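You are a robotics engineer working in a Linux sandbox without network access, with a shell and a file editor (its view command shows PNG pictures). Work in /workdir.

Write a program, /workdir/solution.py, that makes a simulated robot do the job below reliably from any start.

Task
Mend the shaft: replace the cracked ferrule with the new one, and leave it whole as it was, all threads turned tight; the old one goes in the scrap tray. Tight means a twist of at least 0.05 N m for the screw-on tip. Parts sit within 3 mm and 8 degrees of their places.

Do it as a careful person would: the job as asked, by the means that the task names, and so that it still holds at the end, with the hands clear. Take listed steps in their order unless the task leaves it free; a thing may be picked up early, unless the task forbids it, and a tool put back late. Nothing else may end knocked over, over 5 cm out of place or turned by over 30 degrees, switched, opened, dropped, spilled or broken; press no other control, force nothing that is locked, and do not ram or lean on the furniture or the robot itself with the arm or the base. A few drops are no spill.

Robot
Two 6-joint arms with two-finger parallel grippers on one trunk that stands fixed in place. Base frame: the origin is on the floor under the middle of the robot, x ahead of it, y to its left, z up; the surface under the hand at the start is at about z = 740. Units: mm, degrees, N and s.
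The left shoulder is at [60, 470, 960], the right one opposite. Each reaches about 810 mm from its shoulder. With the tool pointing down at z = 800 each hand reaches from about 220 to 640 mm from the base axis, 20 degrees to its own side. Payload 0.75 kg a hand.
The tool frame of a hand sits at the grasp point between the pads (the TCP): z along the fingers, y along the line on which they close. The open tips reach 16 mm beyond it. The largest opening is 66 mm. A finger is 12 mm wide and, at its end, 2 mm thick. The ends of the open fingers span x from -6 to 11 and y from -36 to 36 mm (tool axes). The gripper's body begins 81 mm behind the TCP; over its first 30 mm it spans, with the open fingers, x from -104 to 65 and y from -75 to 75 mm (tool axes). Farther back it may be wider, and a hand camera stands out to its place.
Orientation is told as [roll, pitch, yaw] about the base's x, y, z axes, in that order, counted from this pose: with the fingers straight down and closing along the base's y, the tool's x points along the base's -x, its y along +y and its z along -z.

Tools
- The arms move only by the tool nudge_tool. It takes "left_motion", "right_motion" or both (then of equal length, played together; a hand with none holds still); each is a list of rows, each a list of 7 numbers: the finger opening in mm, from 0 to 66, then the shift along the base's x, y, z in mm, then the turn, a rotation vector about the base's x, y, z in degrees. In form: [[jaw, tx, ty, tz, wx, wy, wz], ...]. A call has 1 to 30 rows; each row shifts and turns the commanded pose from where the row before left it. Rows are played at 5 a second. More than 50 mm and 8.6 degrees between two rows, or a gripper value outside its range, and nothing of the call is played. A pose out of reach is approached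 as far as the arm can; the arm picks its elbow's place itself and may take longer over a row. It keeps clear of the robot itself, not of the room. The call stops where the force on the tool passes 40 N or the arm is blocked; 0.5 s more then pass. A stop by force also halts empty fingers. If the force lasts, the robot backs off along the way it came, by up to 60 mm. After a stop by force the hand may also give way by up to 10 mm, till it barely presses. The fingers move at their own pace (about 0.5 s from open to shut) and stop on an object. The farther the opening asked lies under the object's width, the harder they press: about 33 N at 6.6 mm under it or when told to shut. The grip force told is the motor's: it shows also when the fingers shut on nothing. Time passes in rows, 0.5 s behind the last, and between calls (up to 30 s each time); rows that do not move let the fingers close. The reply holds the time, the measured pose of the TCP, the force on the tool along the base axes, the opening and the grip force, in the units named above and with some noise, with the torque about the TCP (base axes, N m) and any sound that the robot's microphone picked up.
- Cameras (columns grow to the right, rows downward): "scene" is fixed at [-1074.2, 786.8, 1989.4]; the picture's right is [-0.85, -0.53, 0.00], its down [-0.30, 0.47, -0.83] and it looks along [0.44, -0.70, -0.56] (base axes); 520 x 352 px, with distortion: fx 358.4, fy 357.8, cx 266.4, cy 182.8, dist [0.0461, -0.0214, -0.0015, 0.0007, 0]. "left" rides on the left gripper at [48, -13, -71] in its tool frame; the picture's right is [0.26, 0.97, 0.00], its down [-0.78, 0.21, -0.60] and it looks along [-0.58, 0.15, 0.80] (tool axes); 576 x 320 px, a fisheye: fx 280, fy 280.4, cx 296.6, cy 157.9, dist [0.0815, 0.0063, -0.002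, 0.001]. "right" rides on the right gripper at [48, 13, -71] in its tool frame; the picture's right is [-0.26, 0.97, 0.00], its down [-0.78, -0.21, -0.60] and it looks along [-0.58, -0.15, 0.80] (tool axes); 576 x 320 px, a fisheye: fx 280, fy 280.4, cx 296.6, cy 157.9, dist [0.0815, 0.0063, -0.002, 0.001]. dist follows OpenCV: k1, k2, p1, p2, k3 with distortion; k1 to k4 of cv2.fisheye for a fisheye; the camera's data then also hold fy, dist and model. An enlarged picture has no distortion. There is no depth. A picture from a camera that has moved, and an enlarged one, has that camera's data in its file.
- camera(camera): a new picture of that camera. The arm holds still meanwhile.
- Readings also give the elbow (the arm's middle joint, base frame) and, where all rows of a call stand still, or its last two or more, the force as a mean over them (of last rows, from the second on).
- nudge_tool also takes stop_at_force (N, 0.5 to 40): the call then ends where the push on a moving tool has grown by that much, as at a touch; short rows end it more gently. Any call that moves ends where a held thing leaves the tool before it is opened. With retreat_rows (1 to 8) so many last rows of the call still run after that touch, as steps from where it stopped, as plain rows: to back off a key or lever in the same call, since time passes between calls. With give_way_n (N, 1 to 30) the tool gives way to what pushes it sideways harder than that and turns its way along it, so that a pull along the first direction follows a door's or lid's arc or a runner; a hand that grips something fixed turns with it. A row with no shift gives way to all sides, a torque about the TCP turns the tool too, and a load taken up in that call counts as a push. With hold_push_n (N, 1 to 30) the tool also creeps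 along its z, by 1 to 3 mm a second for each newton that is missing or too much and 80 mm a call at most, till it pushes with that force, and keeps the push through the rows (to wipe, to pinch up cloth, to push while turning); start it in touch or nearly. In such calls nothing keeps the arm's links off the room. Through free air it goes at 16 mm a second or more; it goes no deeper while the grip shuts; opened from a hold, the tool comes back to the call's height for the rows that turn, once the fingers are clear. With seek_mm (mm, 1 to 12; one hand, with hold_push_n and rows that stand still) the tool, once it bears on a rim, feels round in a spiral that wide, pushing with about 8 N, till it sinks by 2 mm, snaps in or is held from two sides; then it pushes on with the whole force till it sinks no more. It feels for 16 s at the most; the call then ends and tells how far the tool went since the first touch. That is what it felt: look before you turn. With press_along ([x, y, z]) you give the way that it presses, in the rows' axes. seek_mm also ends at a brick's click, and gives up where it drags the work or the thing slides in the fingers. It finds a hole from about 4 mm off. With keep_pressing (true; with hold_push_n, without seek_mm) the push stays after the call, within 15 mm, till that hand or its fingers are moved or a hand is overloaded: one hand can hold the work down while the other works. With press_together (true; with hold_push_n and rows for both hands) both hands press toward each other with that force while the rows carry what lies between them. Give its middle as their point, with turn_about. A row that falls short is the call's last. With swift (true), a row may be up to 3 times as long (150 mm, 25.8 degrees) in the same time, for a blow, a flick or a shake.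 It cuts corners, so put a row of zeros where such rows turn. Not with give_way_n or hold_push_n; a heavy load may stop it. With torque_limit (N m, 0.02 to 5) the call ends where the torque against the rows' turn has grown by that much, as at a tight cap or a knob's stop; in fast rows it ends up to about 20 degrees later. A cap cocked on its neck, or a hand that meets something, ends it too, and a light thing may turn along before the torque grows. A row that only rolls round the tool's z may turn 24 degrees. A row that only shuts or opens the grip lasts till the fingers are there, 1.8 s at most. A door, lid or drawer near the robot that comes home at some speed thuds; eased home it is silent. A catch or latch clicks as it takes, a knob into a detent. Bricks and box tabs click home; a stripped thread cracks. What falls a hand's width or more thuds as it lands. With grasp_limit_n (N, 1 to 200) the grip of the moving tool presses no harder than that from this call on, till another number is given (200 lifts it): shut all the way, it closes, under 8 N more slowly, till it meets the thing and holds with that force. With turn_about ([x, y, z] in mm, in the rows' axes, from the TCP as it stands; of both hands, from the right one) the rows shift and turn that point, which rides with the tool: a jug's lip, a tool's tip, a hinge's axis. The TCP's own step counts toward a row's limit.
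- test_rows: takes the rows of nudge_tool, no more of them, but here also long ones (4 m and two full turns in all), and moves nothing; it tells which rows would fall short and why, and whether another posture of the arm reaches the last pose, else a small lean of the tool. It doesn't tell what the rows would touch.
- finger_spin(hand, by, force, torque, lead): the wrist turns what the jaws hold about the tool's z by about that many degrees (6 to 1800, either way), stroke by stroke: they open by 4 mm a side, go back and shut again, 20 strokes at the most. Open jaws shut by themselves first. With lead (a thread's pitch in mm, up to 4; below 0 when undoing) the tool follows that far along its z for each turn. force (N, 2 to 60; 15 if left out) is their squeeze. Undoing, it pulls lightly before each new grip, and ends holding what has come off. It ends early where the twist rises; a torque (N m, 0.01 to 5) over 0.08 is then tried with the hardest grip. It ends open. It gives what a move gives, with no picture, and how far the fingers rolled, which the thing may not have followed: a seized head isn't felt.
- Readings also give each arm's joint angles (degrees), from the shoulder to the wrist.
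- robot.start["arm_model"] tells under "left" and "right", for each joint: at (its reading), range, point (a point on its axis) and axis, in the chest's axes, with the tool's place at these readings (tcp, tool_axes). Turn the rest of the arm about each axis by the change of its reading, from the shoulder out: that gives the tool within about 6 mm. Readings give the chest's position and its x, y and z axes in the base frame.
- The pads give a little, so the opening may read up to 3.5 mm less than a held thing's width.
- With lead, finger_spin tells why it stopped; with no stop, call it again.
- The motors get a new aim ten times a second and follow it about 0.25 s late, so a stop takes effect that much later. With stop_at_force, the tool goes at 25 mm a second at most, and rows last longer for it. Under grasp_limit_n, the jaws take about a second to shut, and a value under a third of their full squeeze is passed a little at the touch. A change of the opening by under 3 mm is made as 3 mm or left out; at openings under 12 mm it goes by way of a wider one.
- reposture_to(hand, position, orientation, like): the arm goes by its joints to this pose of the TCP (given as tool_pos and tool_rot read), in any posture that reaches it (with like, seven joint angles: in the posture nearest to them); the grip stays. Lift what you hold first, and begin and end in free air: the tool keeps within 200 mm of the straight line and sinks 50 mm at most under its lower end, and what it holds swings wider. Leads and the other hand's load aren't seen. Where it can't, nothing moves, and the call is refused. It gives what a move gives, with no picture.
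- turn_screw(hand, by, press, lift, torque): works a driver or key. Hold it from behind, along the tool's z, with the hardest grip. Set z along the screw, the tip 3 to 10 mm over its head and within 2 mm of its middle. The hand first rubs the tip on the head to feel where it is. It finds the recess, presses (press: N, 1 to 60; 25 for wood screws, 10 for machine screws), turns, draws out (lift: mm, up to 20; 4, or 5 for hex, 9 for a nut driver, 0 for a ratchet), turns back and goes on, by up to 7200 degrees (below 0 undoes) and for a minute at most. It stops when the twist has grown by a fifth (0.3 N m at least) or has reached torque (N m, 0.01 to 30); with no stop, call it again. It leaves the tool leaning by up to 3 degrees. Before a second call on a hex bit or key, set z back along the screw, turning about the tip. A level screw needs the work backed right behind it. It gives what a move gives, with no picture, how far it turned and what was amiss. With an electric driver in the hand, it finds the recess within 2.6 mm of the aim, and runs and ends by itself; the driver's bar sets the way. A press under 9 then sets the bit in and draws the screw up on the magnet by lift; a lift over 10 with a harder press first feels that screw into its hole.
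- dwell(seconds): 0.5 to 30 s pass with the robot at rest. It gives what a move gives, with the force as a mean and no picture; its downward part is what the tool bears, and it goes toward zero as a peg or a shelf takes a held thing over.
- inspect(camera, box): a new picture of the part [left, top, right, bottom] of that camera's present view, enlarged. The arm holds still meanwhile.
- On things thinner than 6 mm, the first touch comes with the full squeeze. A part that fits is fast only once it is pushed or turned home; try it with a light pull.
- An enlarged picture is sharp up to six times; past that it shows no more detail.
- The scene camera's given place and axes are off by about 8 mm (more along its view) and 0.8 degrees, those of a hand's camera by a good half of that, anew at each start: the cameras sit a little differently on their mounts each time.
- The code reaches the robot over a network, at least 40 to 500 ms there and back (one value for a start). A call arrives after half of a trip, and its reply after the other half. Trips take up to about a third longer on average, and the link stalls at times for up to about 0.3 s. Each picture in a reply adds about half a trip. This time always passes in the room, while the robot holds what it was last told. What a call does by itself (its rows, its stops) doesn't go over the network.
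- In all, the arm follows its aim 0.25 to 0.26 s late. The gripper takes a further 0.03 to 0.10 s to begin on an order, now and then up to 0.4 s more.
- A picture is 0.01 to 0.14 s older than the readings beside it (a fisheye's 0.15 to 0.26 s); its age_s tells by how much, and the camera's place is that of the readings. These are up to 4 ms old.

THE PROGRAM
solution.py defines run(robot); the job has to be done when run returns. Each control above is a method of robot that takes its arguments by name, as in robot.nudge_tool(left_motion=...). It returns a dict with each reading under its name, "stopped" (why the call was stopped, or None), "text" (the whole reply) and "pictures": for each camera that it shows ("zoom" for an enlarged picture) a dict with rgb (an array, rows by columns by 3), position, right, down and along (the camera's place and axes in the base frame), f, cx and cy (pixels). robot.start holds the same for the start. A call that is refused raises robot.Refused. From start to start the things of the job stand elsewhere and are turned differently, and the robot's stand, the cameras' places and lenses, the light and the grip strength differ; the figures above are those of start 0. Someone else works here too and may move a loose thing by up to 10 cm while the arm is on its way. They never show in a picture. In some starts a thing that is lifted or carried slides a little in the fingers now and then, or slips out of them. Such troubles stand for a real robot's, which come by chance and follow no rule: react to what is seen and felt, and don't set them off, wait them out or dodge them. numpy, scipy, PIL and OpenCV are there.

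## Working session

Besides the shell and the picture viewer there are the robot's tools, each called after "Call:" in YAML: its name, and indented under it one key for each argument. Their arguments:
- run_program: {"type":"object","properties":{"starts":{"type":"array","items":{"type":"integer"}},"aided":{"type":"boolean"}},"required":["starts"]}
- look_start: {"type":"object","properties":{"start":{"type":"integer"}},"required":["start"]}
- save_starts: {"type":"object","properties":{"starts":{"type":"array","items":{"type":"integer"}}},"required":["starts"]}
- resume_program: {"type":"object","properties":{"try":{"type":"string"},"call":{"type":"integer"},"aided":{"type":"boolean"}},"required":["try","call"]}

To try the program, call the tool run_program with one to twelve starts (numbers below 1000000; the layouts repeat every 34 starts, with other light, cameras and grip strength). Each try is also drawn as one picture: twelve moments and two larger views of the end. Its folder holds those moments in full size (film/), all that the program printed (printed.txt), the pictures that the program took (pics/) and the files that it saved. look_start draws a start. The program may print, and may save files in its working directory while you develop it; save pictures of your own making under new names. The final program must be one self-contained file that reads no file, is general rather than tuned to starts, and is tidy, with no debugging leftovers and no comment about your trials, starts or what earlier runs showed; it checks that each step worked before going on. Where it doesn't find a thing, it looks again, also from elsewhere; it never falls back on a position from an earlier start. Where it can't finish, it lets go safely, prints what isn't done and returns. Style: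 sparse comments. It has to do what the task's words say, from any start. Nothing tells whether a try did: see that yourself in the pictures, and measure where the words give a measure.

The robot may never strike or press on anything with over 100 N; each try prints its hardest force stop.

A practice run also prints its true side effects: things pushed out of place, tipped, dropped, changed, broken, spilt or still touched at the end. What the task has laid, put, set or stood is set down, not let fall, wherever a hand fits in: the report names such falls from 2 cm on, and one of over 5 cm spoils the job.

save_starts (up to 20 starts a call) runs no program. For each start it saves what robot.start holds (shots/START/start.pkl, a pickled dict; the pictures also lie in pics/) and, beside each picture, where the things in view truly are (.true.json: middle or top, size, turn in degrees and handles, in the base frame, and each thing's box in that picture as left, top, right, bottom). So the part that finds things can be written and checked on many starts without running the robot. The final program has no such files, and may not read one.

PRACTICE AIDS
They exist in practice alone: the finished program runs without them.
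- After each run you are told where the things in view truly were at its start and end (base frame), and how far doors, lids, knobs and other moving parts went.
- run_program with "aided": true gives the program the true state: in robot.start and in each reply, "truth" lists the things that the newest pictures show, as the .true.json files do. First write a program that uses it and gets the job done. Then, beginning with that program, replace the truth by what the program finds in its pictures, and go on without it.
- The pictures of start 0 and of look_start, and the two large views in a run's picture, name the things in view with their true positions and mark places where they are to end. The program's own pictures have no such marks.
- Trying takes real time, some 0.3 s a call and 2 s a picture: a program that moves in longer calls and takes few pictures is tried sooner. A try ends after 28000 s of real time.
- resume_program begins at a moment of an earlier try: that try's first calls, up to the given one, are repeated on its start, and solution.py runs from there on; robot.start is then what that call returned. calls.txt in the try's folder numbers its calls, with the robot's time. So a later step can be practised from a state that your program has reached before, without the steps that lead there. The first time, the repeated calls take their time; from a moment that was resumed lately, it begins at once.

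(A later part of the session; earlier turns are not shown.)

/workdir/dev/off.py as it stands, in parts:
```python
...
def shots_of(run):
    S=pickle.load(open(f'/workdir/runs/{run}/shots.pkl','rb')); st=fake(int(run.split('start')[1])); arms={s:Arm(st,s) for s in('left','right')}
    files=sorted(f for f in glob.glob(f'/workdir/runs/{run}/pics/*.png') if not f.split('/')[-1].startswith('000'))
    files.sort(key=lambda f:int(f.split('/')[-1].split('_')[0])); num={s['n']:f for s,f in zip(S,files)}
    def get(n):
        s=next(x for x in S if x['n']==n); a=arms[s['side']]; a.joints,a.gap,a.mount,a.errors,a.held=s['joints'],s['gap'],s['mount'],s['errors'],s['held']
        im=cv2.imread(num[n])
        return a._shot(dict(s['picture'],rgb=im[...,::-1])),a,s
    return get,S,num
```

View /workdir/runs/054_start343/film.png

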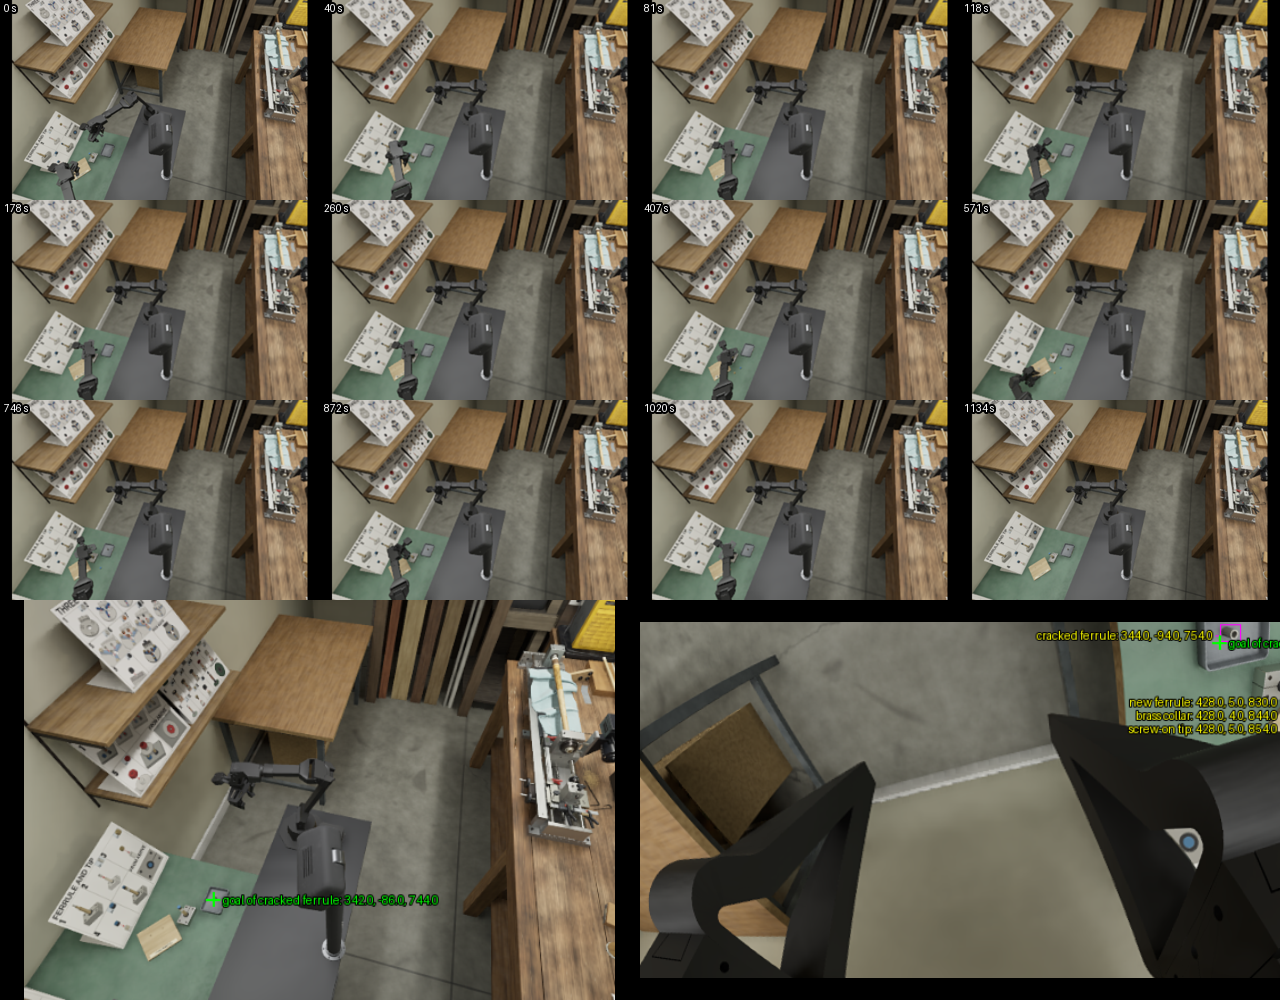

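Call:
run_program:
  starts: [375,378,381,384,386,390,393,395,399,402,405,406]
  aided: false

```text
start 375: the program ran to its end; ended at 716 s after 429 calls; force stops 0; side effects: none; picture: runs/055_start375/film.png
truly, at the start (base frame, mm): new ferrule middle [336.0, 122.0, 759.0], turned -77.0 degrees; brass collar middle [428.0, 55.0, 844.0], turned -90.0 degrees; screw-on tip middle [428.0, 55.0, 854.0], turned -90.0 degrees; cracked ferrule middle [428.0, 55.0, 830.0], turned -90.0 degrees; scrap top [412.0, -65.0, 744.0], turned 5.0 degrees; scrap tray middle [412.0, -65.0, 752.0], turned 5.0 degrees; tip parts board middle [315.0, 187.0, 747.0], turned -64.0 degrees; green tip tin middle [388.0, 450.0, 749.0], turned -90.0 degrees; ferrule leaflet middle [696.0, 60.0, 873.0], turned -94.0 degrees
truly, at the end (base frame, mm): new ferrule middle [428.0, 55.0, 830.0], turned -138.0 degrees; screw-on tip middle [428.0, 55.0, 854.0], turned -11.0 degrees; cracked ferrule middle [417.0, -67.0, 754.0], turned -107.0 degrees; scrap top [412.0, -65.0, 744.0], turned 5.0 degrees; green tip tin middle [388.0, 450.0, 749.0], turned -90.0 degrees; card box right front ear middle [311.0, 552.0, 741.0], turned to -0.0 degrees (shut 90.0, open 0.0); card box right side middle [401.0, 552.0, 741.0], turned to 0.0 degrees (shut 90.0, open 0.0); card box right back ear middle [489.0, 552.0, 741.0], turned to 0.0 degrees (shut 90.0, open 0.0); card box front wall middle [313.0, 660.0, 741.0], turned to -0.0 degrees (shut 90.0, open 0.0); card box wall top middle [288.0, 660.0, 741.0], turned to -0.0 degrees (shut 90.0, open 0.0); card box inner wall middle [264.0, 660.0, 741.0], turned to 0.0 degrees (shut 90.0, open 0.0); tip parts board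 middle [315.0, 187.0, 747.0], turned -64.0 degrees; card box middle [401.0, 660.0, 741.0], turned -90.0 degrees; card box back wall middle [490.0, 660.0, 741.0], turned to -0.0 degrees (shut 90.0, open 0.0); card box right lid wing middle [575.0, 562.0, 741.0], turned to 0.0 degrees (shut 90.0, open 0.0)
truly, parts that move: card box right front ear turns from 90 (shut) to 0 (open) degrees: -0 at the start, -0 to -0 on the way, -0 at the end; card box right side turns from 90 (shut) to 0 (open) degrees: 0 at the start, 0 to 0 on the way, 0 at the end; card box right back ear turns from 90 (shut) to 0 (open) degrees: 0 at the start, 0 to 0 on the way, 0 at the end; card box right lid wing turns from 90 (shut) to 0 (open) degrees: 0 at the start, 0 to 0 on the way, 0 at the end; card box lid turns from 90 (shut) to 0 (open) degrees: -0 at the start, -0 to -0 on the way, -0 at the end; card box lid flap turns from 90 (shut) to 0 (open) degrees: 0 at the start, 0 to 0 on the way, 0 at the end; card box back wall turns from 90 (shut) to 0 (open) degrees: -0 at the start, -0 to -0 on the way, -0 at the end; card box front wall turns from 90 (shut) to 0 (open) degrees: -0 at the start, -0 to -0 on the way, -0 at the end
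The shaft is mended and the cracked ferrule is in the scrap tray.

start 378: the program ran to its end; ended at 745 s after 448 calls; force stops 0; side effects: none; picture: runs/055_start378/film.png
truly, at the start (base frame, mm): new ferrule middle [297.0, 28.0, 750.0], turned 16.0 degrees; brass collar middle [378.0, 5.0, 844.0], turned -90.0 degrees; screw-on tip middle [378.0, 5.0, 854.0], turned -90.0 degrees; cracked ferrule middle [378.0, 5.0, 830.0], turned -90.0 degrees; scrap top [345.0, -117.0, 744.0], turned -84.0 degrees; scrap tray middle [345.0, -117.0, 752.0], turned -84.0 degrees; tip parts board middle [306.0, 140.0, 747.0], turned -77.0 degrees; ferrule leaflet middle [587.0, 81.0, 873.0], turned -77.0 degrees
truly, at the end (base frame, mm): new ferrule middle [378.0, 4.0, 830.0], turned 17.0 degrees; brass collar middle [378.0, 4.0, 844.0], turned -106.0 degrees; screw-on tip middle [378.0, 5.0, 854.0], turned -3.0 degrees; cracked ferrule middle [347.0, -124.0, 754.0], turned -106.0 degrees; scrap top [345.0, -117.0, 744.0], turned -84.0 degrees; green tip tin middle [338.0, 400.0, 749.0], turned -90.0 degrees; card box right side middle [352.0, 502.0, 741.0], turned to 0.0 degrees (shut 90.0, open 0.0); card box right front ear middle [261.0, 502.0, 741.0], turned to -0.0 degrees (shut 90.0, open 0.0); card box right back ear middle [439.0, 502.0, 741.0], turned to 0.0 degrees (shut 90.0, open 0.0); card box middle [352.0, 610.0, 741.0], turned -90.0 degrees; card box front wall middle [263.0, 610.0, 741.0], turned to -0.0 degrees (shut 90.0, open 0.0); card box wall top middle [238.0, 610.0, 741.0], turned to -0.0 degrees (shut 90.0, open 0.0); card box inner wall middle [214.0, 610.0, 741.0], turned to 0.0 degrees (shut 90.0, open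 0.0); card box back wall middle [440.0, 610.0, 741.0], turned to -0.0 degrees (shut 90.0, open 0.0); card box right lid wing middle [525.0, 512.0, 741.0], turned to 0.0 degrees (shut 90.0, open 0.0); card box lid middle [523.0, 610.0, 741.0], turned to -0.0 degrees (shut 90.0, open 0.0)
truly, parts that move: card box right side turns from 90 (shut) to 0 (open) degrees: 0 at the start, 0 to 0 on the way, 0 at the end; card box right front ear turns from 90 (shut) to 0 (open) degrees: -0 at the start, -0 to -0 on the way, -0 at the end; card box right back ear turns from 90 (shut) to 0 (open) degrees: 0 at the start, 0 to 0 on the way, 0 at the end; card box right lid wing turns from 90 (shut) to 0 (open) degrees: 0 at the start, 0 to 0 on the way, 0 at the end; card box front wall turns from 90 (shut) to 0 (open) degrees: -0 at the start, -0 to -0 on the way, -0 at the end; card box wall top turns from 90 (shut) to 0 (open) degrees: -0 at the start, -0 to -0 on the way, -0 at the end; card box inner wall turns from 90 (shut) to 0 (open) degrees: 0 at the start, 0 to 0 on the way, 0 at the end; card box back wall turns from 90 (shut) to 0 (open) degrees: -0 at the start, -0 to -0 on the way, -0 at the end
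The shaft is mended and the cracked ferrule is in the scrap tray.

start 381: the program ran to its end; ended at 702 s after 447 calls; force stops 0; side effects: none; picture: runs/055_start381/film.png
truly, at the start (base frame, mm): new ferrule middle [489.0, 149.0, 750.0], turned 82.0 degrees; brass collar middle [428.0, 155.0, 844.0], turned -90.0 degrees; screw-on tip middle [428.0, 155.0, 854.0], turned -90.0 degrees; cracked ferrule middle [428.0, 155.0, 830.0], turned -90.0 degrees; scrap top [483.0, -4.0, 744.0], turned -108.0 degrees; scrap tray middle [483.0, -4.0, 752.0], turned -108.0 degrees; tip parts board middle [462.0, 321.0, 747.0], turned -77.0 degrees; ferrule leaflet middle [661.0, 261.0, 873.0], turned -90.0 degrees; green tip tin middle [388.0, 550.0, 749.0], turned -90.0 degrees
truly, at the end (base frame, mm): new ferrule middle [428.0, 155.0, 830.0], turned 110.0 degrees; brass collar middle [428.0, 155.0, 844.0], turned -92.0 degrees; screw-on tip middle [428.0, 155.0, 854.0], turned 123.0 degrees; cracked ferrule middle [487.0, -8.0, 754.0], turned -150.0 degrees; scrap top [483.0, -4.0, 744.0], turned -108.0 degrees; green tip tin middle [388.0, 550.0, 749.0], turned -90.0 degrees; tip parts board middle [462.0, 321.0, 747.0], turned -77.0 degrees; card box right front ear middle [311.0, 652.0, 741.0], turned to -0.0 degrees (shut 90.0, open 0.0); card box right side middle [402.0, 652.0, 741.0], turned to 0.0 degrees (shut 90.0, open 0.0)
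truly, parts that move: card box right front ear turns from 90 (shut) to 0 (open) degrees: -0 at the start, -0 to -0 on the way, -0 at the end; card box right side turns from 90 (shut) to 0 (open) degrees: 0 at the start, 0 to 0 on the way, 0 at the end
The shaft is mended and the cracked ferrule is in the scrap tray.

start 384: the program ran to its end; ended at 767 s after 443 calls; force stops 0; side effects: none; picture: runs/055_start384/film.png
truly, at the start (base frame, mm): new ferrule middle [530.0, 119.0, 750.0], turned 91.0 degrees; brass collar middle [428.0, 55.0, 844.0], turned -90.0 degrees; screw-on tip middle [428.0, 55.0, 854.0], turned -90.0 degrees; cracked ferrule middle [428.0, 55.0, 830.0], turned -90.0 degrees; scrap top [314.0, -73.0, 744.0], turned -66.0 degrees; scrap tray middle [314.0, -73.0, 752.0], turned -66.0 degrees; tip parts board middle [327.0, 223.0, 747.0], turned -69.0 degrees; green tip tin middle [388.0, 450.0, 749.0], turned -90.0 degrees; ferrule leaflet middle [703.0, 69.0, 873.0], turned -106.0 degrees
truly, at the end (base frame, mm): new ferrule middle [428.0, 55.0, 830.0], turned 91.0 degrees; brass collar middle [428.0, 55.0, 844.0], turned -90.0 degrees; screw-on tip middle [428.0, 55.0, 854.0], turned -22.0 degrees; cracked ferrule middle [315.0, -78.0, 754.0], turned -105.0 degrees; scrap top [314.0, -73.0, 744.0], turned -66.0 degrees; green tip tin middle [388.0, 450.0, 749.0], turned -90.0 degrees; card box right front ear middle [311.0, 552.0, 741.0], turned to -0.0 degrees (shut 90.0, open 0.0); card box right side middle [401.0, 552.0, 741.0], turned to 0.0 degrees (shut 90.0, open 0.0); tip parts board middle [327.0, 223.0, 747.0], turned -69.0 degrees; card box wall top middle [288.0, 660.0, 741.0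], turned to -0.0 degrees (shut 90.0, open 0.0); card box inner wall middle [264.0, 660.0, 741.0], turned to 0.0 degrees (shut 90.0, open 0.0); card box front wall middle [313.0, 660.0, 741.0], turned to -0.0 degrees (shut 90.0, open 0.0); card box right back ear middle [489.0, 552.0, 741.0], turned to 0.0 degrees (shut 90.0, open 0.0); card box middle [401.0, 660.0, 741.0], turned -90.0 degrees; card box back wall middle [490.0, 660.0, 741.0], turned to -0.0 degrees (shut 90.0, open 0.0)
truly, parts that move: card box right back ear turns from 90 (shut) to 0 (open) degrees: 0 at the start, 0 to 0 on the way, 0 at the end; card box right lid wing turns from 90 (shut) to 0 (open) degrees: 0 at the start, 0 to 0 on the way, 0 at the end; card box right side turns from 90 (shut) to 0 (open) degrees: 0 at the start, 0 to 0 on the way, 0 at the end; card box right front ear turns from 90 (shut) to 0 (open) degrees: -0 at the start, -0 to -0 on the way, -0 at the end; card box wall top turns from 90 (shut) to 0 (open) degrees: -0 at the start, -0 to -0 on the way, -0 at the end; card box inner wall turns from 90 (shut) to 0 (open) degrees: 0 at the start, 0 to 0 on the way, 0 at the end; card box front wall turns from 90 (shut) to 0 (open) degrees: -0 at the start, -0 to -0 on the way, -0 at the end; card box back wall turns from 90 (shut) to 0 (open) degrees: -0 at the start, -0 to -0 on the way, -0 at the end
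The shaft is mended and the cracked ferrule is in the scrap tray.

start 386: the program ran to its end; ended at 708 s after 434 calls; force stops 0; side effects: none; picture: runs/055_start386/film.png
truly, at the start (base frame, mm): new ferrule middle [451.0, 127.0, 750.0], turned -81.0 degrees; brass collar middle [378.0, 55.0, 844.0], turned -90.0 degrees; screw-on tip middle [378.0, 55.0, 854.0], turned -90.0 degrees; cracked ferrule middle [378.0, 55.0, 830.0], turned -90.0 degrees; scrap top [366.0, -100.0, 744.0], turned -70.0 degrees; scrap tray middle [366.0, -100.0, 752.0], turned -70.0 degrees; tip parts board middle [335.0, 190.0, 747.0], turned -64.0 degrees; green tip tin middle [338.0, 450.0, 749.0], turned -90.0 degrees; ferrule leaflet middle [651.0, 35.0, 873.0], turned -86.0 degrees; card box right side middle [351.0, 552.0, 741.0], turned to 0.0 degrees (shut 90.0, open 0.0); card box right front ear middle [261.0, 552.0, 741.0], turned to -0.0 degrees (shut 90.0, open 0.0)
truly, at the end (base frame, mm): new ferrule middle [378.0, 55.0, 830.0], turned -66.0 degrees; brass collar middle [378.0, 55.0, 844.0], turned -92.0 degrees; screw-on tip middle [378.0, 55.0, 854.0], turned 112.0 degrees; cracked ferrule middle [368.0, -106.0, 754.0], turned -90.0 degrees; scrap top [366.0, -100.0, 744.0], turned -70.0 degrees; green tip tin middle [338.0, 450.0, 749.0], turned -90.0 degrees; card box right front ear middle [261.0, 552.0, 741.0], turned to -0.0 degrees (shut 90.0, open 0.0); card box right side middle [351.0, 552.0, 741.0], turned to 0.0 degrees (shut 90.0, open 0.0); card box right back ear middle [439.0, 552.0, 741.0], turned to 0.0 degrees (shut 90.0, open 0.0); tip parts board middle [335.0, 190.0, 747.0], turned -64.0 degrees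; card box front wall middle [263.0, 660.0, 741.0], turned to -0.0 degrees (shut 90.0, open 0.0); card box wall top middle [238.0, 660.0, 741.0], turned to -0.0 degrees (shut 90.0, open 0.0); card box inner wall middle [214.0, 660.0, 741.0], turned to 0.0 degrees (shut 90.0, open 0.0); card box middle [351.0, 660.0, 741.0], turned -90.0 degrees; card box right lid wing middle [525.0, 562.0, 741.0], turned to 0.0 degrees (shut 90.0, open 0.0); tip press leaflet middle [698.0, -453.0, 1253.0], turned -90.0 degrees
truly, parts that move: card box right side turns from 90 (shut) to 0 (open) degrees: 0 at the start, 0 to 0 on the way, 0 at the end; card box right front ear turns from 90 (shut) to 0 (open) degrees: -0 at the start, -0 to -0 on the way, -0 at the end; card box right back ear turns from 90 (shut) to 0 (open) degrees: 0 at the start, 0 to 0 on the way, 0 at the end; card box right lid wing turns from 90 (shut) to 0 (open) degrees: 0 at the start, 0 to 0 on the way, 0 at the end; card box front wall turns from 90 (shut) to 0 (open) degrees: -0 at the start, -0 to -0 on the way, -0 at the end; card box wall top turns from 90 (shut) to 0 (open) degrees: -0 at the start, -0 to -0 on the way, -0 at the end; card box inner wall turns from 90 (shut) to 0 (open) degrees: 0 at the start, 0 to 0 on the way, 0 at the end
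The shaft is mended and the cracked ferrule is in the scrap tray.

start 390: the program ran to its end; ended at 741 s after 439 calls; force stops 0; side effects: none; picture: runs/055_start390/film.png
truly, at the start (base frame, mm): new ferrule middle [293.0, 125.0, 750.0], turned 37.0 degrees; brass collar middle [428.0, 105.0, 844.0], turned -90.0 degrees; screw-on tip middle [428.0, 105.0, 854.0], turned -90.0 degrees; cracked ferrule middle [428.0, 105.0, 830.0], turned -90.0 degrees; scrap top [449.0, 9.0, 744.0], turned 0.0 degrees; scrap tray middle [449.0, 9.0, 752.0], turned 0.0 degrees; tip parts board middle [326.0, 281.0, 747.0], turned -100.0 degrees; ferrule leaflet middle [649.0, 135.0, 873.0], turned -86.0 degrees; green tip tin middle [388.0, 500.0, 749.0], turned -90.0 degrees
truly, at the end (base frame, mm): new ferrule middle [428.0, 104.0, 830.0], turned 81.0 degrees; brass collar middle [429.0, 104.0, 844.0], turned -108.0 degrees; screw-on tip middle [428.0, 105.0, 854.0], turned 114.0 degrees; cracked ferrule middle [455.0, 7.0, 754.0], turned -65.0 degrees; scrap top [449.0, 9.0, 744.0], turned 0.0 degrees; tip parts board middle [326.0, 281.0, 747.0], turned -100.0 degrees; card box right front ear middle [311.0, 602.0, 741.0], turned to -0.0 degrees (shut 90.0, open 0.0); card box right side middle [402.0, 602.0, 741.0], turned to 0.0 degrees (shut 90.0, open 0.0); card box right back ear middle [489.0, 602.0, 741.0], turned to 0.0 degrees (shut 90.0, open 0.0); card box wall top middle [288.0, 710.0, 741.0], turned to -0.0 degrees (shut 90.0, open 0.0); card box front wall middle [313.0, 710.0, 741.0], turned to -0.0 degrees (shut 90.0, open 0.0); card box inner wall middle [264.0, 710.0, 741.0], turned to 0.0 degrees (shut 90.0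, open 0.0); card box middle [402.0, 710.0, 741.0], turned -90.0 degrees
truly, parts that move: card box right side turns from 90 (shut) to 0 (open) degrees: 0 at the start, 0 to 0 on the way, 0 at the end; card box right back ear turns from 90 (shut) to 0 (open) degrees: 0 at the start, 0 to 0 on the way, 0 at the end; card box right front ear turns from 90 (shut) to 0 (open) degrees: -0 at the start, -0 to -0 on the way, -0 at the end; card box right lid wing turns from 90 (shut) to 0 (open) degrees: 0 at the start, 0 to 0 on the way, 0 at the end; card box wall top turns from 90 (shut) to 0 (open) degrees: -0 at the start, -0 to -0 on the way, -0 at the end; card box front wall turns from 90 (shut) to 0 (open) degrees: -0 at the start, -0 to -0 on the way, -0 at the end; card box inner wall turns from 90 (shut) to 0 (open) degrees: 0 at the start, 0 to 0 on the way, 0 at the end
The shaft is mended and the cracked ferrule is in the scrap tray.

start 393: the program ran to its end; ended at 772 s after 464 calls; force stops 0; side effects: none; picture: runs/055_start393/film.png
truly, at the start (base frame, mm): new ferrule middle [306.0, 59.0, 750.0], turned -54.0 degrees; screw-on tip middle [478.0, 105.0, 854.0], turned -90.0 degrees; cracked ferrule middle [478.0, 105.0, 830.0], turned -90.0 degrees; scrap top [559.0, 50.0, 744.0], turned -93.0 degrees; scrap tray middle [559.0, 50.0, 752.0], turned -93.0 degrees; tip parts board middle [443.0, 244.0, 747.0], turned -80.0 degrees
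truly, at the end (base frame, mm): new ferrule middle [478.0, 105.0, 830.0], turned -40.0 degrees; brass collar middle [478.0, 104.0, 844.0], turned 103.0 degrees; screw-on tip middle [478.0, 105.0, 854.0], turned 122.0 degrees; cracked ferrule middle [565.0, 46.0, 754.0], turned -104.0 degrees; scrap top [559.0, 50.0, 744.0], turned -93.0 degrees; green tip tin middle [438.0, 500.0, 749.0], turned -90.0 degrees; tip parts board middle [443.0, 244.0, 747.0], turned -80.0 degrees; card box right side middle [452.0, 602.0, 741.0], turned to 0.0 degrees (shut 90.0, open 0.0); card box inner wall middle [314.0, 710.0, 741.0], turned to 0.0 degrees (shut 90.0, open 0.0); card box right back ear middle [539.0, 602.0, 741.0], turned to 0.0 degrees (shut 90.0, open 0.0)
truly, parts that move: card box right front ear turns from 90 (shut) to 0 (open) degrees: -0 at the start, -0 to -0 on the way, -0 at the end; card box right side turns from 90 (shut) to 0 (open) degrees: 0 at the start, 0 to 0 on the way, 0 at the end; card box right back ear turns from 90 (shut) to 0 (open) degrees: 0 at the start, 0 to 0 on the way, 0 at the end; card box inner wall turns from 90 (shut) to 0 (open) degrees: 0 at the start, 0 to 0 on the way, 0 at the end
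The shaft is mended and the cracked ferrule is in the scrap tray.

start 395: the program ran to its end; ended at 1045 s after 530 calls; force stops 0; side effects: none; picture: runs/055_start395/film.png
truly, at the start (base frame, mm): new ferrule middle [369.0, 180.0, 759.0], turned -143.0 degrees; screw-on tip middle [378.0, 5.0, 854.0], turned -90.0 degrees; cracked ferrule middle [378.0, 5.0, 830.0], turned -90.0 degrees; scrap top [390.0, -142.0, 744.0], turned -77.0 degrees; scrap tray middle [390.0, -142.0, 752.0], turned -77.0 degrees; tip parts board middle [384.0, 189.0, 747.0], turned -124.0 degrees; green tip tin middle [338.0, 400.0, 749.0], turned -90.0 degrees; ferrule leaflet middle [643.0, 32.0, 873.0], turned -79.0 degrees
truly, at the end (base frame, mm): new ferrule middle [378.0, 5.0, 830.0], turned -155.0 degrees; brass collar middle [378.0, 4.0, 844.0], turned -92.0 degrees; screw-on tip middle [378.0, 5.0, 854.0], turned 21.0 degrees; cracked ferrule middle [393.0, -147.0, 754.0], turned -135.0 degrees; scrap top [390.0, -142.0, 744.0], turned -77.0 degrees; green tip tin middle [338.0, 400.0, 749.0], turned -90.0 degrees; card box right front ear middle [261.0, 502.0, 741.0], turned to -0.0 degrees (shut 90.0, open 0.0); card box right side middle [352.0, 502.0, 741.0], turned to 0.0 degrees (shut 90.0, open 0.0); card box right back ear middle [439.0, 502.0, 741.0], turned to 0.0 degrees (shut 90.0, open 0.0); card box front wall middle [263.0, 610.0, 741.0], turned to -0.0 degrees (shut 90.0, open 0.0); card box wall top middle [238.0, 610.0, 741.0], turned to -0.0 degrees (shut 90.0, open 0.0); card box inner wall middle [214.0, 610.0, 741.0], turned to 0.0 degrees (shut 90.0, open 0.0); card box middle [352.0, 610.0, 741.0], turned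 -90.0 degrees; tip parts board middle [384.0, 189.0, 747.0], turned -124.0 degrees; card box back wall middle [440.0, 610.0, 741.0], turned to -0.0 degrees (shut 90.0, open 0.0); card box right lid wing middle [525.0, 512.0, 741.0], turned to 0.0 degrees (shut 90.0, open 0.0)
truly, parts that move: card box right side turns from 90 (shut) to 0 (open) degrees: 0 at the start, 0 to 0 on the way, 0 at the end; card box right front ear turns from 90 (shut) to 0 (open) degrees: -0 at the start, -0 to -0 on the way, -0 at the end; card box right back ear turns from 90 (shut) to 0 (open) degrees: 0 at the start, 0 to 0 on the way, 0 at the end; card box right lid wing turns from 90 (shut) to 0 (open) degrees: 0 at the start, 0 to 0 on the way, 0 at the end; card box back wall turns from 90 (shut) to 0 (open) degrees: -0 at the start, -0 to -0 on the way, -0 at the end; card box front wall turns from 90 (shut) to 0 (open) degrees: -0 at the start, -0 to -0 on the way, -0 at the end; card box wall top turns from 90 (shut) to 0 (open) degrees: -0 at the start, -0 to -0 on the way, -0 at the end; card box inner wall turns from 90 (shut) to 0 (open) degrees: 0 at the start, 0 to 0 on the way, 0 at the end
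The shaft is mended and the cracked ferrule is in the scrap tray.

start 399: the program ran to its end; ended at 786 s after 427 calls; force stops 0; side effects: none; picture: runs/055_start399/film.png
truly, at the start (base frame, mm): new ferrule middle [471.0, -124.0, 750.0], turned -74.0 degrees; brass collar middle [428.0, -145.0, 844.0], turned -90.0 degrees; screw-on tip middle [428.0, -145.0, 854.0], turned -90.0 degrees; cracked ferrule middle [428.0, -145.0, 830.0], turned -90.0 degrees; scrap top [323.0, -208.0, 744.0], turned -102.0 degrees; tip parts board middle [399.0, 28.0, 747.0], turned -112.0 degrees; scrap tray middle [323.0, -208.0, 752.0], turned -102.0 degrees; ferrule leaflet middle [604.0, -155.0, 873.0], turned -90.0 degrees; green tip tin middle [388.0, 250.0, 749.0], turned -90.0 degrees
truly, at the end (base frame, mm): new ferrule middle [428.0, -145.0, 830.0], turned 151.0 degrees; brass collar middle [428.0, -145.0, 844.0], turned -92.0 degrees; screw-on tip middle [428.0, -145.0, 854.0], turned 113.0 degrees; cracked ferrule middle [323.0, -211.0, 754.0], turned 30.0 degrees; scrap top [323.0, -208.0, 744.0], turned -102.0 degrees; card box wall top middle [288.0, 460.0, 741.0], turned to -0.0 degrees (shut 90.0, open 0.0); card box inner wall middle [264.0, 460.0, 741.0], turned to 0.0 degrees (shut 90.0, open 0.0); card box front wall middle [313.0, 460.0, 741.0], turned to -0.0 degrees (shut 90.0, open 0.0); card box right front ear middle [311.0, 352.0, 741.0], turned to -0.0 degrees (shut 90.0, open 0.0); card box middle [401.0, 460.0, 741.0], turned -90.0 degrees; card box right side middle [401.0, 352.0, 741.0], turned to 0.0 degrees (shut 90.0, open 0.0); card box left front ear middle [311.0, 568.0, 741.0], turned to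 -0.0 degrees (shut 90.0, open 0.0); green tip tin middle [388.0, 250.0, 749.0], turned -90.0 degrees; card box left side middle [401.0, 568.0, 741.0], turned to 0.0 degrees (shut 90.0, open 0.0); scrap tray middle [323.0, -208.0, 752.0], turned -102.0 degrees; card box back wall middle [490.0, 460.0, 741.0], turned to -0.0 degrees (shut 90.0, open 0.0)
truly, parts that move: card box right front ear turns from 90 (shut) to 0 (open) degrees: -0 at the start, -0 to -0 on the way, -0 at the end; card box right side turns from 90 (shut) to 0 (open) degrees: 0 at the start, 0 to 0 on the way, 0 at the end; card box right back ear turns from 90 (shut) to 0 (open) degrees: 0 at the start, 0 to 0 on the way, 0 at the end; card box front wall turns from 90 (shut) to 0 (open) degrees: -0 at the start, -0 to -0 on the way, -0 at the end; card box wall top turns from 90 (shut) to 0 (open) degrees: -0 at the start, -0 to -0 on the way, -0 at the end; card box inner wall turns from 90 (shut) to 0 (open) degrees: 0 at the start, 0 to 0 on the way, 0 at the end; card box left front ear turns from 90 (shut) to 0 (open) degrees: -0 at the start, -0 to -0 on the way, -0 at the end; card box left side turns from 90 (shut) to 0 (open) degrees: 0 at the start, 0 to 0 on the way, 0 at the end
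The shaft is mended and the cracked ferrule is in the scrap tray.

start 402: the program ran to its end; ended at 668 s after 413 calls; force stops 0; side effects: none; picture: runs/055_start402/film.png
truly, at the start (base frame, mm): new ferrule middle [516.0, 213.0, 750.0], turned -177.0 degrees; brass collar middle [428.0, 55.0, 844.0], turned -90.0 degrees; screw-on tip middle [428.0, 55.0, 854.0], turned -90.0 degrees; cracked ferrule middle [428.0, 55.0, 830.0], turned -90.0 degrees; scrap top [469.0, -88.0, 744.0], turned -88.0 degrees; scrap tray middle [469.0, -88.0, 752.0], turned -88.0 degrees; tip parts board middle [339.0, 232.0, 747.0], turned -90.0 degrees; ferrule leaflet middle [699.0, 81.0, 873.0], turned -83.0 degrees
truly, at the end (base frame, mm): new ferrule middle [428.0, 55.0, 830.0], turned 167.0 degrees; brass collar middle [428.0, 55.0, 844.0], turned -91.0 degrees; screw-on tip middle [428.0, 55.0, 854.0], turned 110.0 degrees; cracked ferrule middle [473.0, -93.0, 754.0], turned -60.0 degrees; scrap top [469.0, -87.0, 744.0], turned -88.0 degrees; green tip tin middle [388.0, 450.0, 749.0], turned -90.0 degrees; card box right front ear middle [311.0, 552.0, 741.0], turned to -0.0 degrees (shut 90.0, open 0.0); card box right side middle [402.0, 552.0, 741.0], turned to 0.0 degrees (shut 90.0, open 0.0); tip parts board middle [339.0, 232.0, 747.0], turned -90.0 degrees; card box wall top middle [288.0, 660.0, 741.0], turned to -0.0 degrees (shut 90.0, open 0.0); card box front wall middle [313.0, 660.0, 741.0], turned to -0.0 degrees (shut 90.0, open 0.0); card box inner wall middle [264.0, 660.0, 741.0], turned to 0.0 degrees (shut 90.0, open 0.0); card box right back ear middle [489.0, 552.0, 741.0], turned to 0.0 degrees (shut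 90.0, open 0.0); card box middle [402.0, 660.0, 741.0], turned -90.0 degrees; card box back wall middle [490.0, 660.0, 741.0], turned to -0.0 degrees (shut 90.0, open 0.0); card box right lid wing middle [575.0, 562.0, 741.0], turned to 0.0 degrees (shut 90.0, open 0.0)
truly, parts that move: card box right front ear turns from 90 (shut) to 0 (open) degrees: -0 at the start, -0 to -0 on the way, -0 at the end; card box right side turns from 90 (shut) to 0 (open) degrees: 0 at the start, 0 to 0 on the way, 0 at the end; card box right back ear turns from 90 (shut) to 0 (open) degrees: 0 at the start, 0 to 0 on the way, 0 at the end; card box right lid wing turns from 90 (shut) to 0 (open) degrees: 0 at the start, 0 to 0 on the way, 0 at the end; card box back wall turns from 90 (shut) to 0 (open) degrees: -0 at the start, -0 to -0 on the way, -0 at the end; card box wall top turns from 90 (shut) to 0 (open) degrees: -0 at the start, -0 to -0 on the way, -0 at the end; card box front wall turns from 90 (shut) to 0 (open) degrees: -0 at the start, -0 to -0 on the way, -0 at the end; card box inner wall turns from 90 (shut) to 0 (open) degrees: 0 at the start, 0 to 0 on the way, 0 at the end
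The shaft is mended and the cracked ferrule is in the scrap tray.

start 405: the program ran to its end; ended at 763 s after 416 calls; force stops 0; side effects: none; picture: runs/055_start405/film.png
truly, at the start (base frame, mm): new ferrule middle [475.0, -5.0, 750.0], turned -95.0 degrees; scrap top [353.0, 11.0, 744.0], turned -77.0 degrees; tip parts board middle [416.0, 243.0, 747.0], turned -64.0 degrees; scrap tray middle [353.0, 11.0, 752.0], turned -77.0 degrees; ferrule leaflet middle [662.0, 95.0, 873.0], turned -91.0 degrees; green tip tin middle [438.0, 500.0, 749.0], turned -90.0 degrees
truly, at the end (base frame, mm): new ferrule middle [478.0, 105.0, 830.0], turned -83.0 degrees; brass collar middle [478.0, 105.0, 844.0], turned -90.0 degrees; screw-on tip middle [478.0, 105.0, 854.0], turned 119.0 degrees; cracked ferrule middle [357.0, 12.0, 754.0], turned -30.0 degrees; scrap top [353.0, 11.0, 744.0], turned -77.0 degrees; green tip tin middle [438.0, 500.0, 749.0], turned -90.0 degrees; card box right front ear middle [361.0, 602.0, 741.0], turned to -0.0 degrees (shut 90.0, open 0.0); tip parts board middle [416.0, 243.0, 747.0], turned -64.0 degrees; card box right side middle [451.0, 602.0, 741.0], turned to 0.0 degrees (shut 90.0, open 0.0); card box inner wall middle [314.0, 710.0, 741.0], turned to 0.0 degrees (shut 90.0, open 0.0); card box wall top middle [338.0, 710.0, 741.0], turned to -0.0 degrees (shut 90.0, open 0.0); card box front wall middle [363.0, 710.0, 741.0], turned to -0.0 degrees (shut 90.0, open 0.0); card box right back ear middle [539.0, 602.0, 741.0], turned to 0.0 degrees (shut 90.0, open 0.0)
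truly, parts that move: card box right front ear turns from 90 (shut) to 0 (open) degrees: -0 at the start, -0 to -0 on the way, -0 at the end; card box right side turns from 90 (shut) to 0 (open) degrees: 0 at the start, 0 to 0 on the way, 0 at the end; card box inner wall turns from 90 (shut) to 0 (open) degrees: 0 at the start, 0 to 0 on the way, 0 at the end; card box wall top turns from 90 (shut) to 0 (open) degrees: -0 at the start, -0 to -0 on the way, -0 at the end; card box front wall turns from 90 (shut) to 0 (open) degrees: -0 at the start, -0 to -0 on the way, -0 at the end; card box right back ear turns from 90 (shut) to 0 (open) degrees: 0 at the start, 0 to 0 on the way, 0 at the end
The shaft is mended and the cracked ferrule is in the scrap tray.

start 406: the program ran to its end; ended at 880 s after 484 calls; force stops 0; side effects: none; picture: runs/055_start406/film.png
truly, at the start (base frame, mm): new ferrule middle [365.0, 84.0, 759.0], turned -58.0 degrees; brass collar middle [428.0, -45.0, 844.0], turned -90.0 degrees; screw-on tip middle [428.0, -45.0, 854.0], turned -90.0 degrees; cracked ferrule middle [428.0, -45.0, 830.0], turned -90.0 degrees; scrap top [311.0, -143.0, 744.0], turned 90.0 degrees; scrap tray middle [311.0, -143.0, 752.0], turned 90.0 degrees; tip parts board middle [381.0, 135.0, 747.0], turned -94.0 degrees; ferrule leaflet middle [621.0, 21.0, 873.0], turned -88.0 degrees; green tip tin middle [388.0, 350.0, 749.0], turned -90.0 degrees
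truly, at the end (base frame, mm): new ferrule middle [428.0, -45.0, 830.0], turned -111.0 degrees; brass collar middle [428.0, -45.0, 844.0], turned -90.0 degrees; screw-on tip middle [428.0, -45.0, 854.0], turned -72.0 degrees; cracked ferrule middle [313.0, -144.0, 754.0], turned -120.0 degrees; scrap top [311.0, -143.0, 744.0], turned 90.0 degrees; card box right front ear middle [311.0, 452.0, 741.0], turned to -0.0 degrees (shut 90.0, open 0.0); green tip tin middle [388.0, 350.0, 749.0], turned -90.0 degrees; card box right side middle [401.0, 452.0, 741.0], turned to 0.0 degrees (shut 90.0, open 0.0); card box wall top middle [288.0, 560.0, 741.0], turned to -0.0 degrees (shut 90.0, open 0.0); card box inner wall middle [264.0, 560.0, 741.0], turned to 0.0 degrees (shut 90.0, open 0.0); card box front wall middle [313.0, 560.0, 741.0], turned to -0.0 degrees (shut 90.0, open 0.0); card box middle [402.0, 560.0, 741.0], turned -90.0 degrees; card box right back ear middle [489.0, 452.0, 741.0], turned to 0.0 degrees (shut 90.0, open 0.0); card box left front ear middle [311.0, 668.0, 741.0], turned to -0.0 degrees (shut 90.0, open 0.0); card box back wall middle [490.0, 560.0, 741.0], turned to -0.0 degrees (shut 90.0, open 0.0); scrap tray middle [311.0, -143.0, 752.0], turned 90.0 degrees
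truly, parts that move: card box right front ear turns from 90 (shut) to 0 (open) degrees: -0 at the start, -0 to -0 on the way, -0 at the end; card box right side turns from 90 (shut) to 0 (open) degrees: 0 at the start, 0 to 0 on the way, 0 at the end; card box right back ear turns from 90 (shut) to 0 (open) degrees: 0 at the start, 0 to 0 on the way, 0 at the end; card box wall top turns from 90 (shut) to 0 (open) degrees: -0 at the start, -0 to -0 on the way, -0 at the end; card box inner wall turns from 90 (shut) to 0 (open) degrees: 0 at the start, 0 to 0 on the way, 0 at the end; card box front wall turns from 90 (shut) to 0 (open) degrees: -0 at the start, -0 to -0 on the way, -0 at the end; card box left front ear turns from 90 (shut) to 0 (open) degrees: -0 at the start, -0 to -0 on the way, -0 at the end; card box back wall turns from 90 (shut) to 0 (open) degrees: -0 at the start, -0 to -0 on the way, -0 at the end
The shaft is mended and the cracked ferrule is in the scrap tray.
```

```bash
cd /workdir && cat dev/tile.py | head -20; ls runs/055_start375/pics | grep -v json | tail -14; for r in runs/054_* runs/055_*; do python3 - $r <<'E'
import sys,re
r=sys.argv[1]
L=[l.split() for l in open(r+'/calls.txt')]
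s=''.join({'camera':'C','inspect':'I','nudge_tool':'n'}.get(l[3],'x') for l in L)
print(r, len(L), [(m.start()+1, m.group().count('C')) for m in re.finditer(r'C(?:[nx]{1,4}C){4,}',s)])
E
done
```

```text
import cv2,numpy as np,sys,os
# tile.py out cols size files...   (hand pictures are turned upright)
out=sys.argv[1]; cols=int(sys.argv[2]); S=int(sys.argv[3]); ims=[]
for f in sys.argv[4:]:
    im=cv2.imread(f)
    if 'scene' not in f and 'film' not in f: im=im[::-1,::-1]
    k=S/im.shape[1]; im=cv2.resize(im,None,fx=k,fy=k,interpolation=cv2.INTER_AREA if k<1 else cv2.INTER_CUBIC)
    cv2.putText(im,os.path.basename(f)[:-4],(4,16),0,0.5,(0,255,255),1); ims.append(im)
rows=[]
for i in range(0,len(ims),cols):
    g=ims[i:i+cols]; H=max(a.shape[0] for a in g); r=np.zeros((H,S*cols,3),np.uint8)
    for j,a in enumerate(g): r[:a.shape[0],j*S:j*S+a.shape[1]]=a[:,:S]
    rows.append(r)
cv2.imwrite(out,np.vstack(rows))
384_zoom.png
390_zoom.png
410_zoom.png
426_zoom.png
444_zoom.png
457_zoom.png
459_left.png
461_left.png
463_left.png
465_left.png
468_left.png
470_left.png
472_left.png
474_zoom.png
runs/054_start340 527 [(17, 8), (226, 7), (511, 7)]
runs/054_start343 633 [(17, 8), (235, 7), (331, 8), (617, 7)]
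runs/054_start346 433 [(17, 8), (177, 7), (417, 7)]
runs/054_start349 428 [(17, 8), (185, 7), (412, 7)]
runs/054_start352 464 [(17, 8), (179, 7), (289, 8), (448, 7)]
runs/054_start355 478 [(17, 8), (184, 7), (462, 7)]
runs/054_start358 422 [(17, 8), (171, 7), (406, 7)]
runs/054_start361 572 [(17, 8), (228, 7), (264, 8), (556, 7)]
runs/054_start364 463 [(17, 8), (178, 7), (249, 8), (447, 7)]
runs/054_start367 429 [(17, 8), (183, 7), (413, 7)]
runs/054_start370 527 [(17, 8), (187, 7), (307, 8), (511, 7)]
runs/054_start373 552 [(17, 8), (223, 7), (536, 7)]
runs/055_start375 429 [(17, 8), (197, 7), (413, 7)]
runs/055_start378 448 [(17, 8), (192, 7), (432, 7)]
runs/055_start381 447 [(17, 8), (174, 7), (210, 8), (431, 7)]
runs/055_start384 443 [(17, 8), (179, 7), (427, 7)]
runs/055_start386 434 [(17, 8), (179, 7), (418, 7)]
runs/055_start390 439 [(17, 8), (187, 7), (423, 7)]
runs/055_start393 464 [(17, 8), (170, 7), (240, 8), (448, 7)]
runs/055_start395 530 [(17, 8), (187, 8), (236, 7), (514, 7)]
runs/055_start399 427 [(17, 8), (175, 7), (411, 7)]
runs/055_start402 413 [(17, 8), (169, 7), (397, 7)]
runs/055_start405 416 [(17, 8), (173, 7), (400, 7)]
runs/055_start406 484 [(17, 8), (184, 7), (218, 8), (468, 7)]
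```

```bash
cd /workdir && python3 - <<'E'
import glob,os,cv2,numpy as np
tiles=[]
for r in sorted(glob.glob('runs/054_*')+glob.glob('runs/055_*')):
    fs=sorted(glob.glob(r+'/pics/*.png'))
    i=len(fs)-1
    while 'zoom' in fs[i]: i-=1
    while 'zoom' not in fs[i]: i-=1
    im=cv2.imread(fs[i])[::-1,::-1]
    k=min(250/im.shape[1],300/im.shape[0]); im=cv2.resize(im,None,fx=k,fy=k,interpolation=cv2.INTER_AREA)
    t=np.zeros((300,250,3),np.uint8); t[:im.shape[0],:im.shape[1]]=im[:300,:250]
    cv2.putText(t,r[-3:],(4,16),0,0.6,(0,255,255),2); tiles.append(t)
cv2.imwrite('/tmp/final_shafts.png',np.vstack([np.hstack(tiles[i:i+6]) for i in range(0,24,6)]))
E
```

```text
(no output)
```

View /tmp/final_shafts.png

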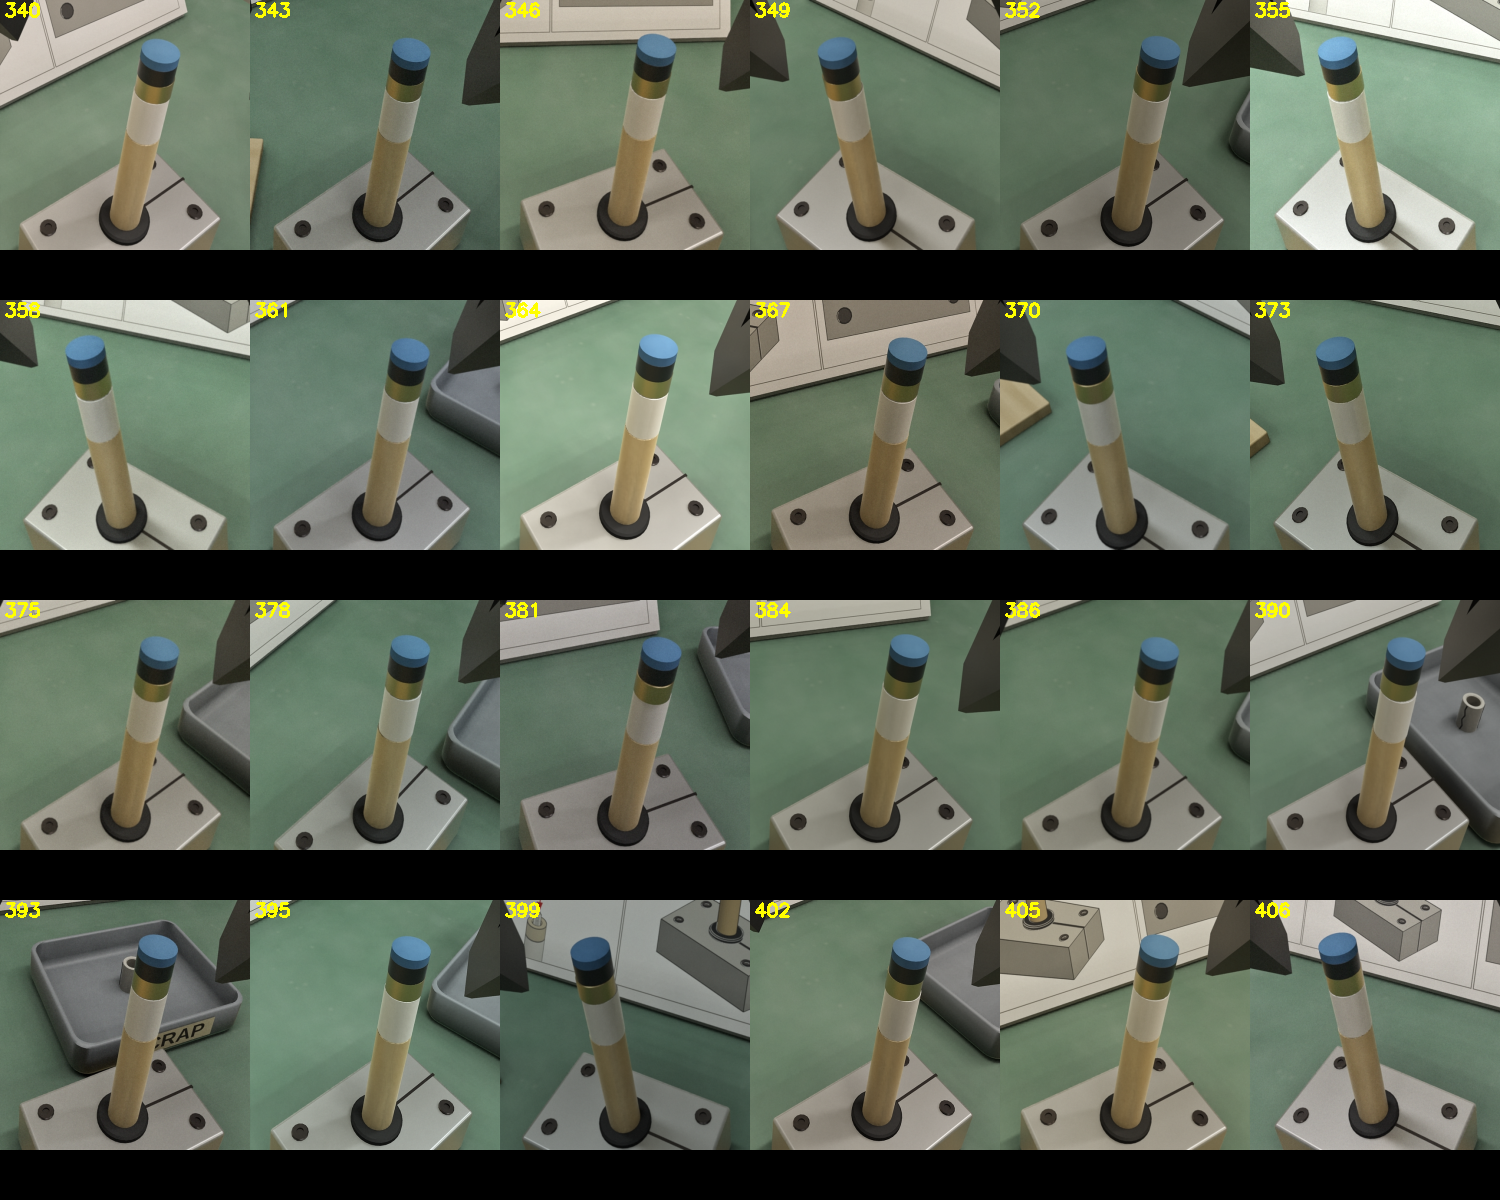

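```bash
cd /workdir && python3 - <<'E'
import glob,os,cv2,numpy as np
ev={'054_start343':331,'054_start352':289,'054_start361':264,'054_start364':249,'054_start370':307,'055_start381':210,'055_start393':240,'055_start395':187,'055_start406':218}
rows=[]
for r,c in ev.items():
    L=[l.split() for l in open('runs/'+r+'/calls.txt')]
    pc=[int(l[0]) for l in L if l[3] in('camera','inspect')]
    fs=[f for f in sorted(glob.glob('runs/'+r+'/pics/*.png')) if not os.path.basename(f).startswith('000')]
    print(r,len(pc),len(fs))
    z=[(k,f) for k,f in zip(pc,fs) if 'zoom' in f]
    sel=[x for x in z if x[0]<c][-7:]+[x for x in z if x[0]>c][:1]
    ts=[]
    for k,f in sel:
        im=cv2.imread(f)[::-1,::-1]; s=200/max(im.shape[:2]); im=cv2.resize(im,None,fx=s,fy=s,interpolation=cv2.INTER_AREA)
        t=np.zeros((200,200,3),np.uint8); t[:im.shape[0],:im.shape[1]]=im[:200,:200]
        cv2.putText(t,'%s #%d'%(r[-3:],k),(4,16),0,0.5,(0,255,255),2); ts.append(t)
    rows.append(np.hstack(ts))
cv2.imwrite('/tmp/searches.png',np.vstack(rows))
E
```

```text
054_start343 141 141
054_start352 107 107
054_start361 123 123
054_start364 104 104
054_start370 115 115
055_start381 105 105
055_start393 104 104
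055_start395 118 118
055_start406 107 107
```

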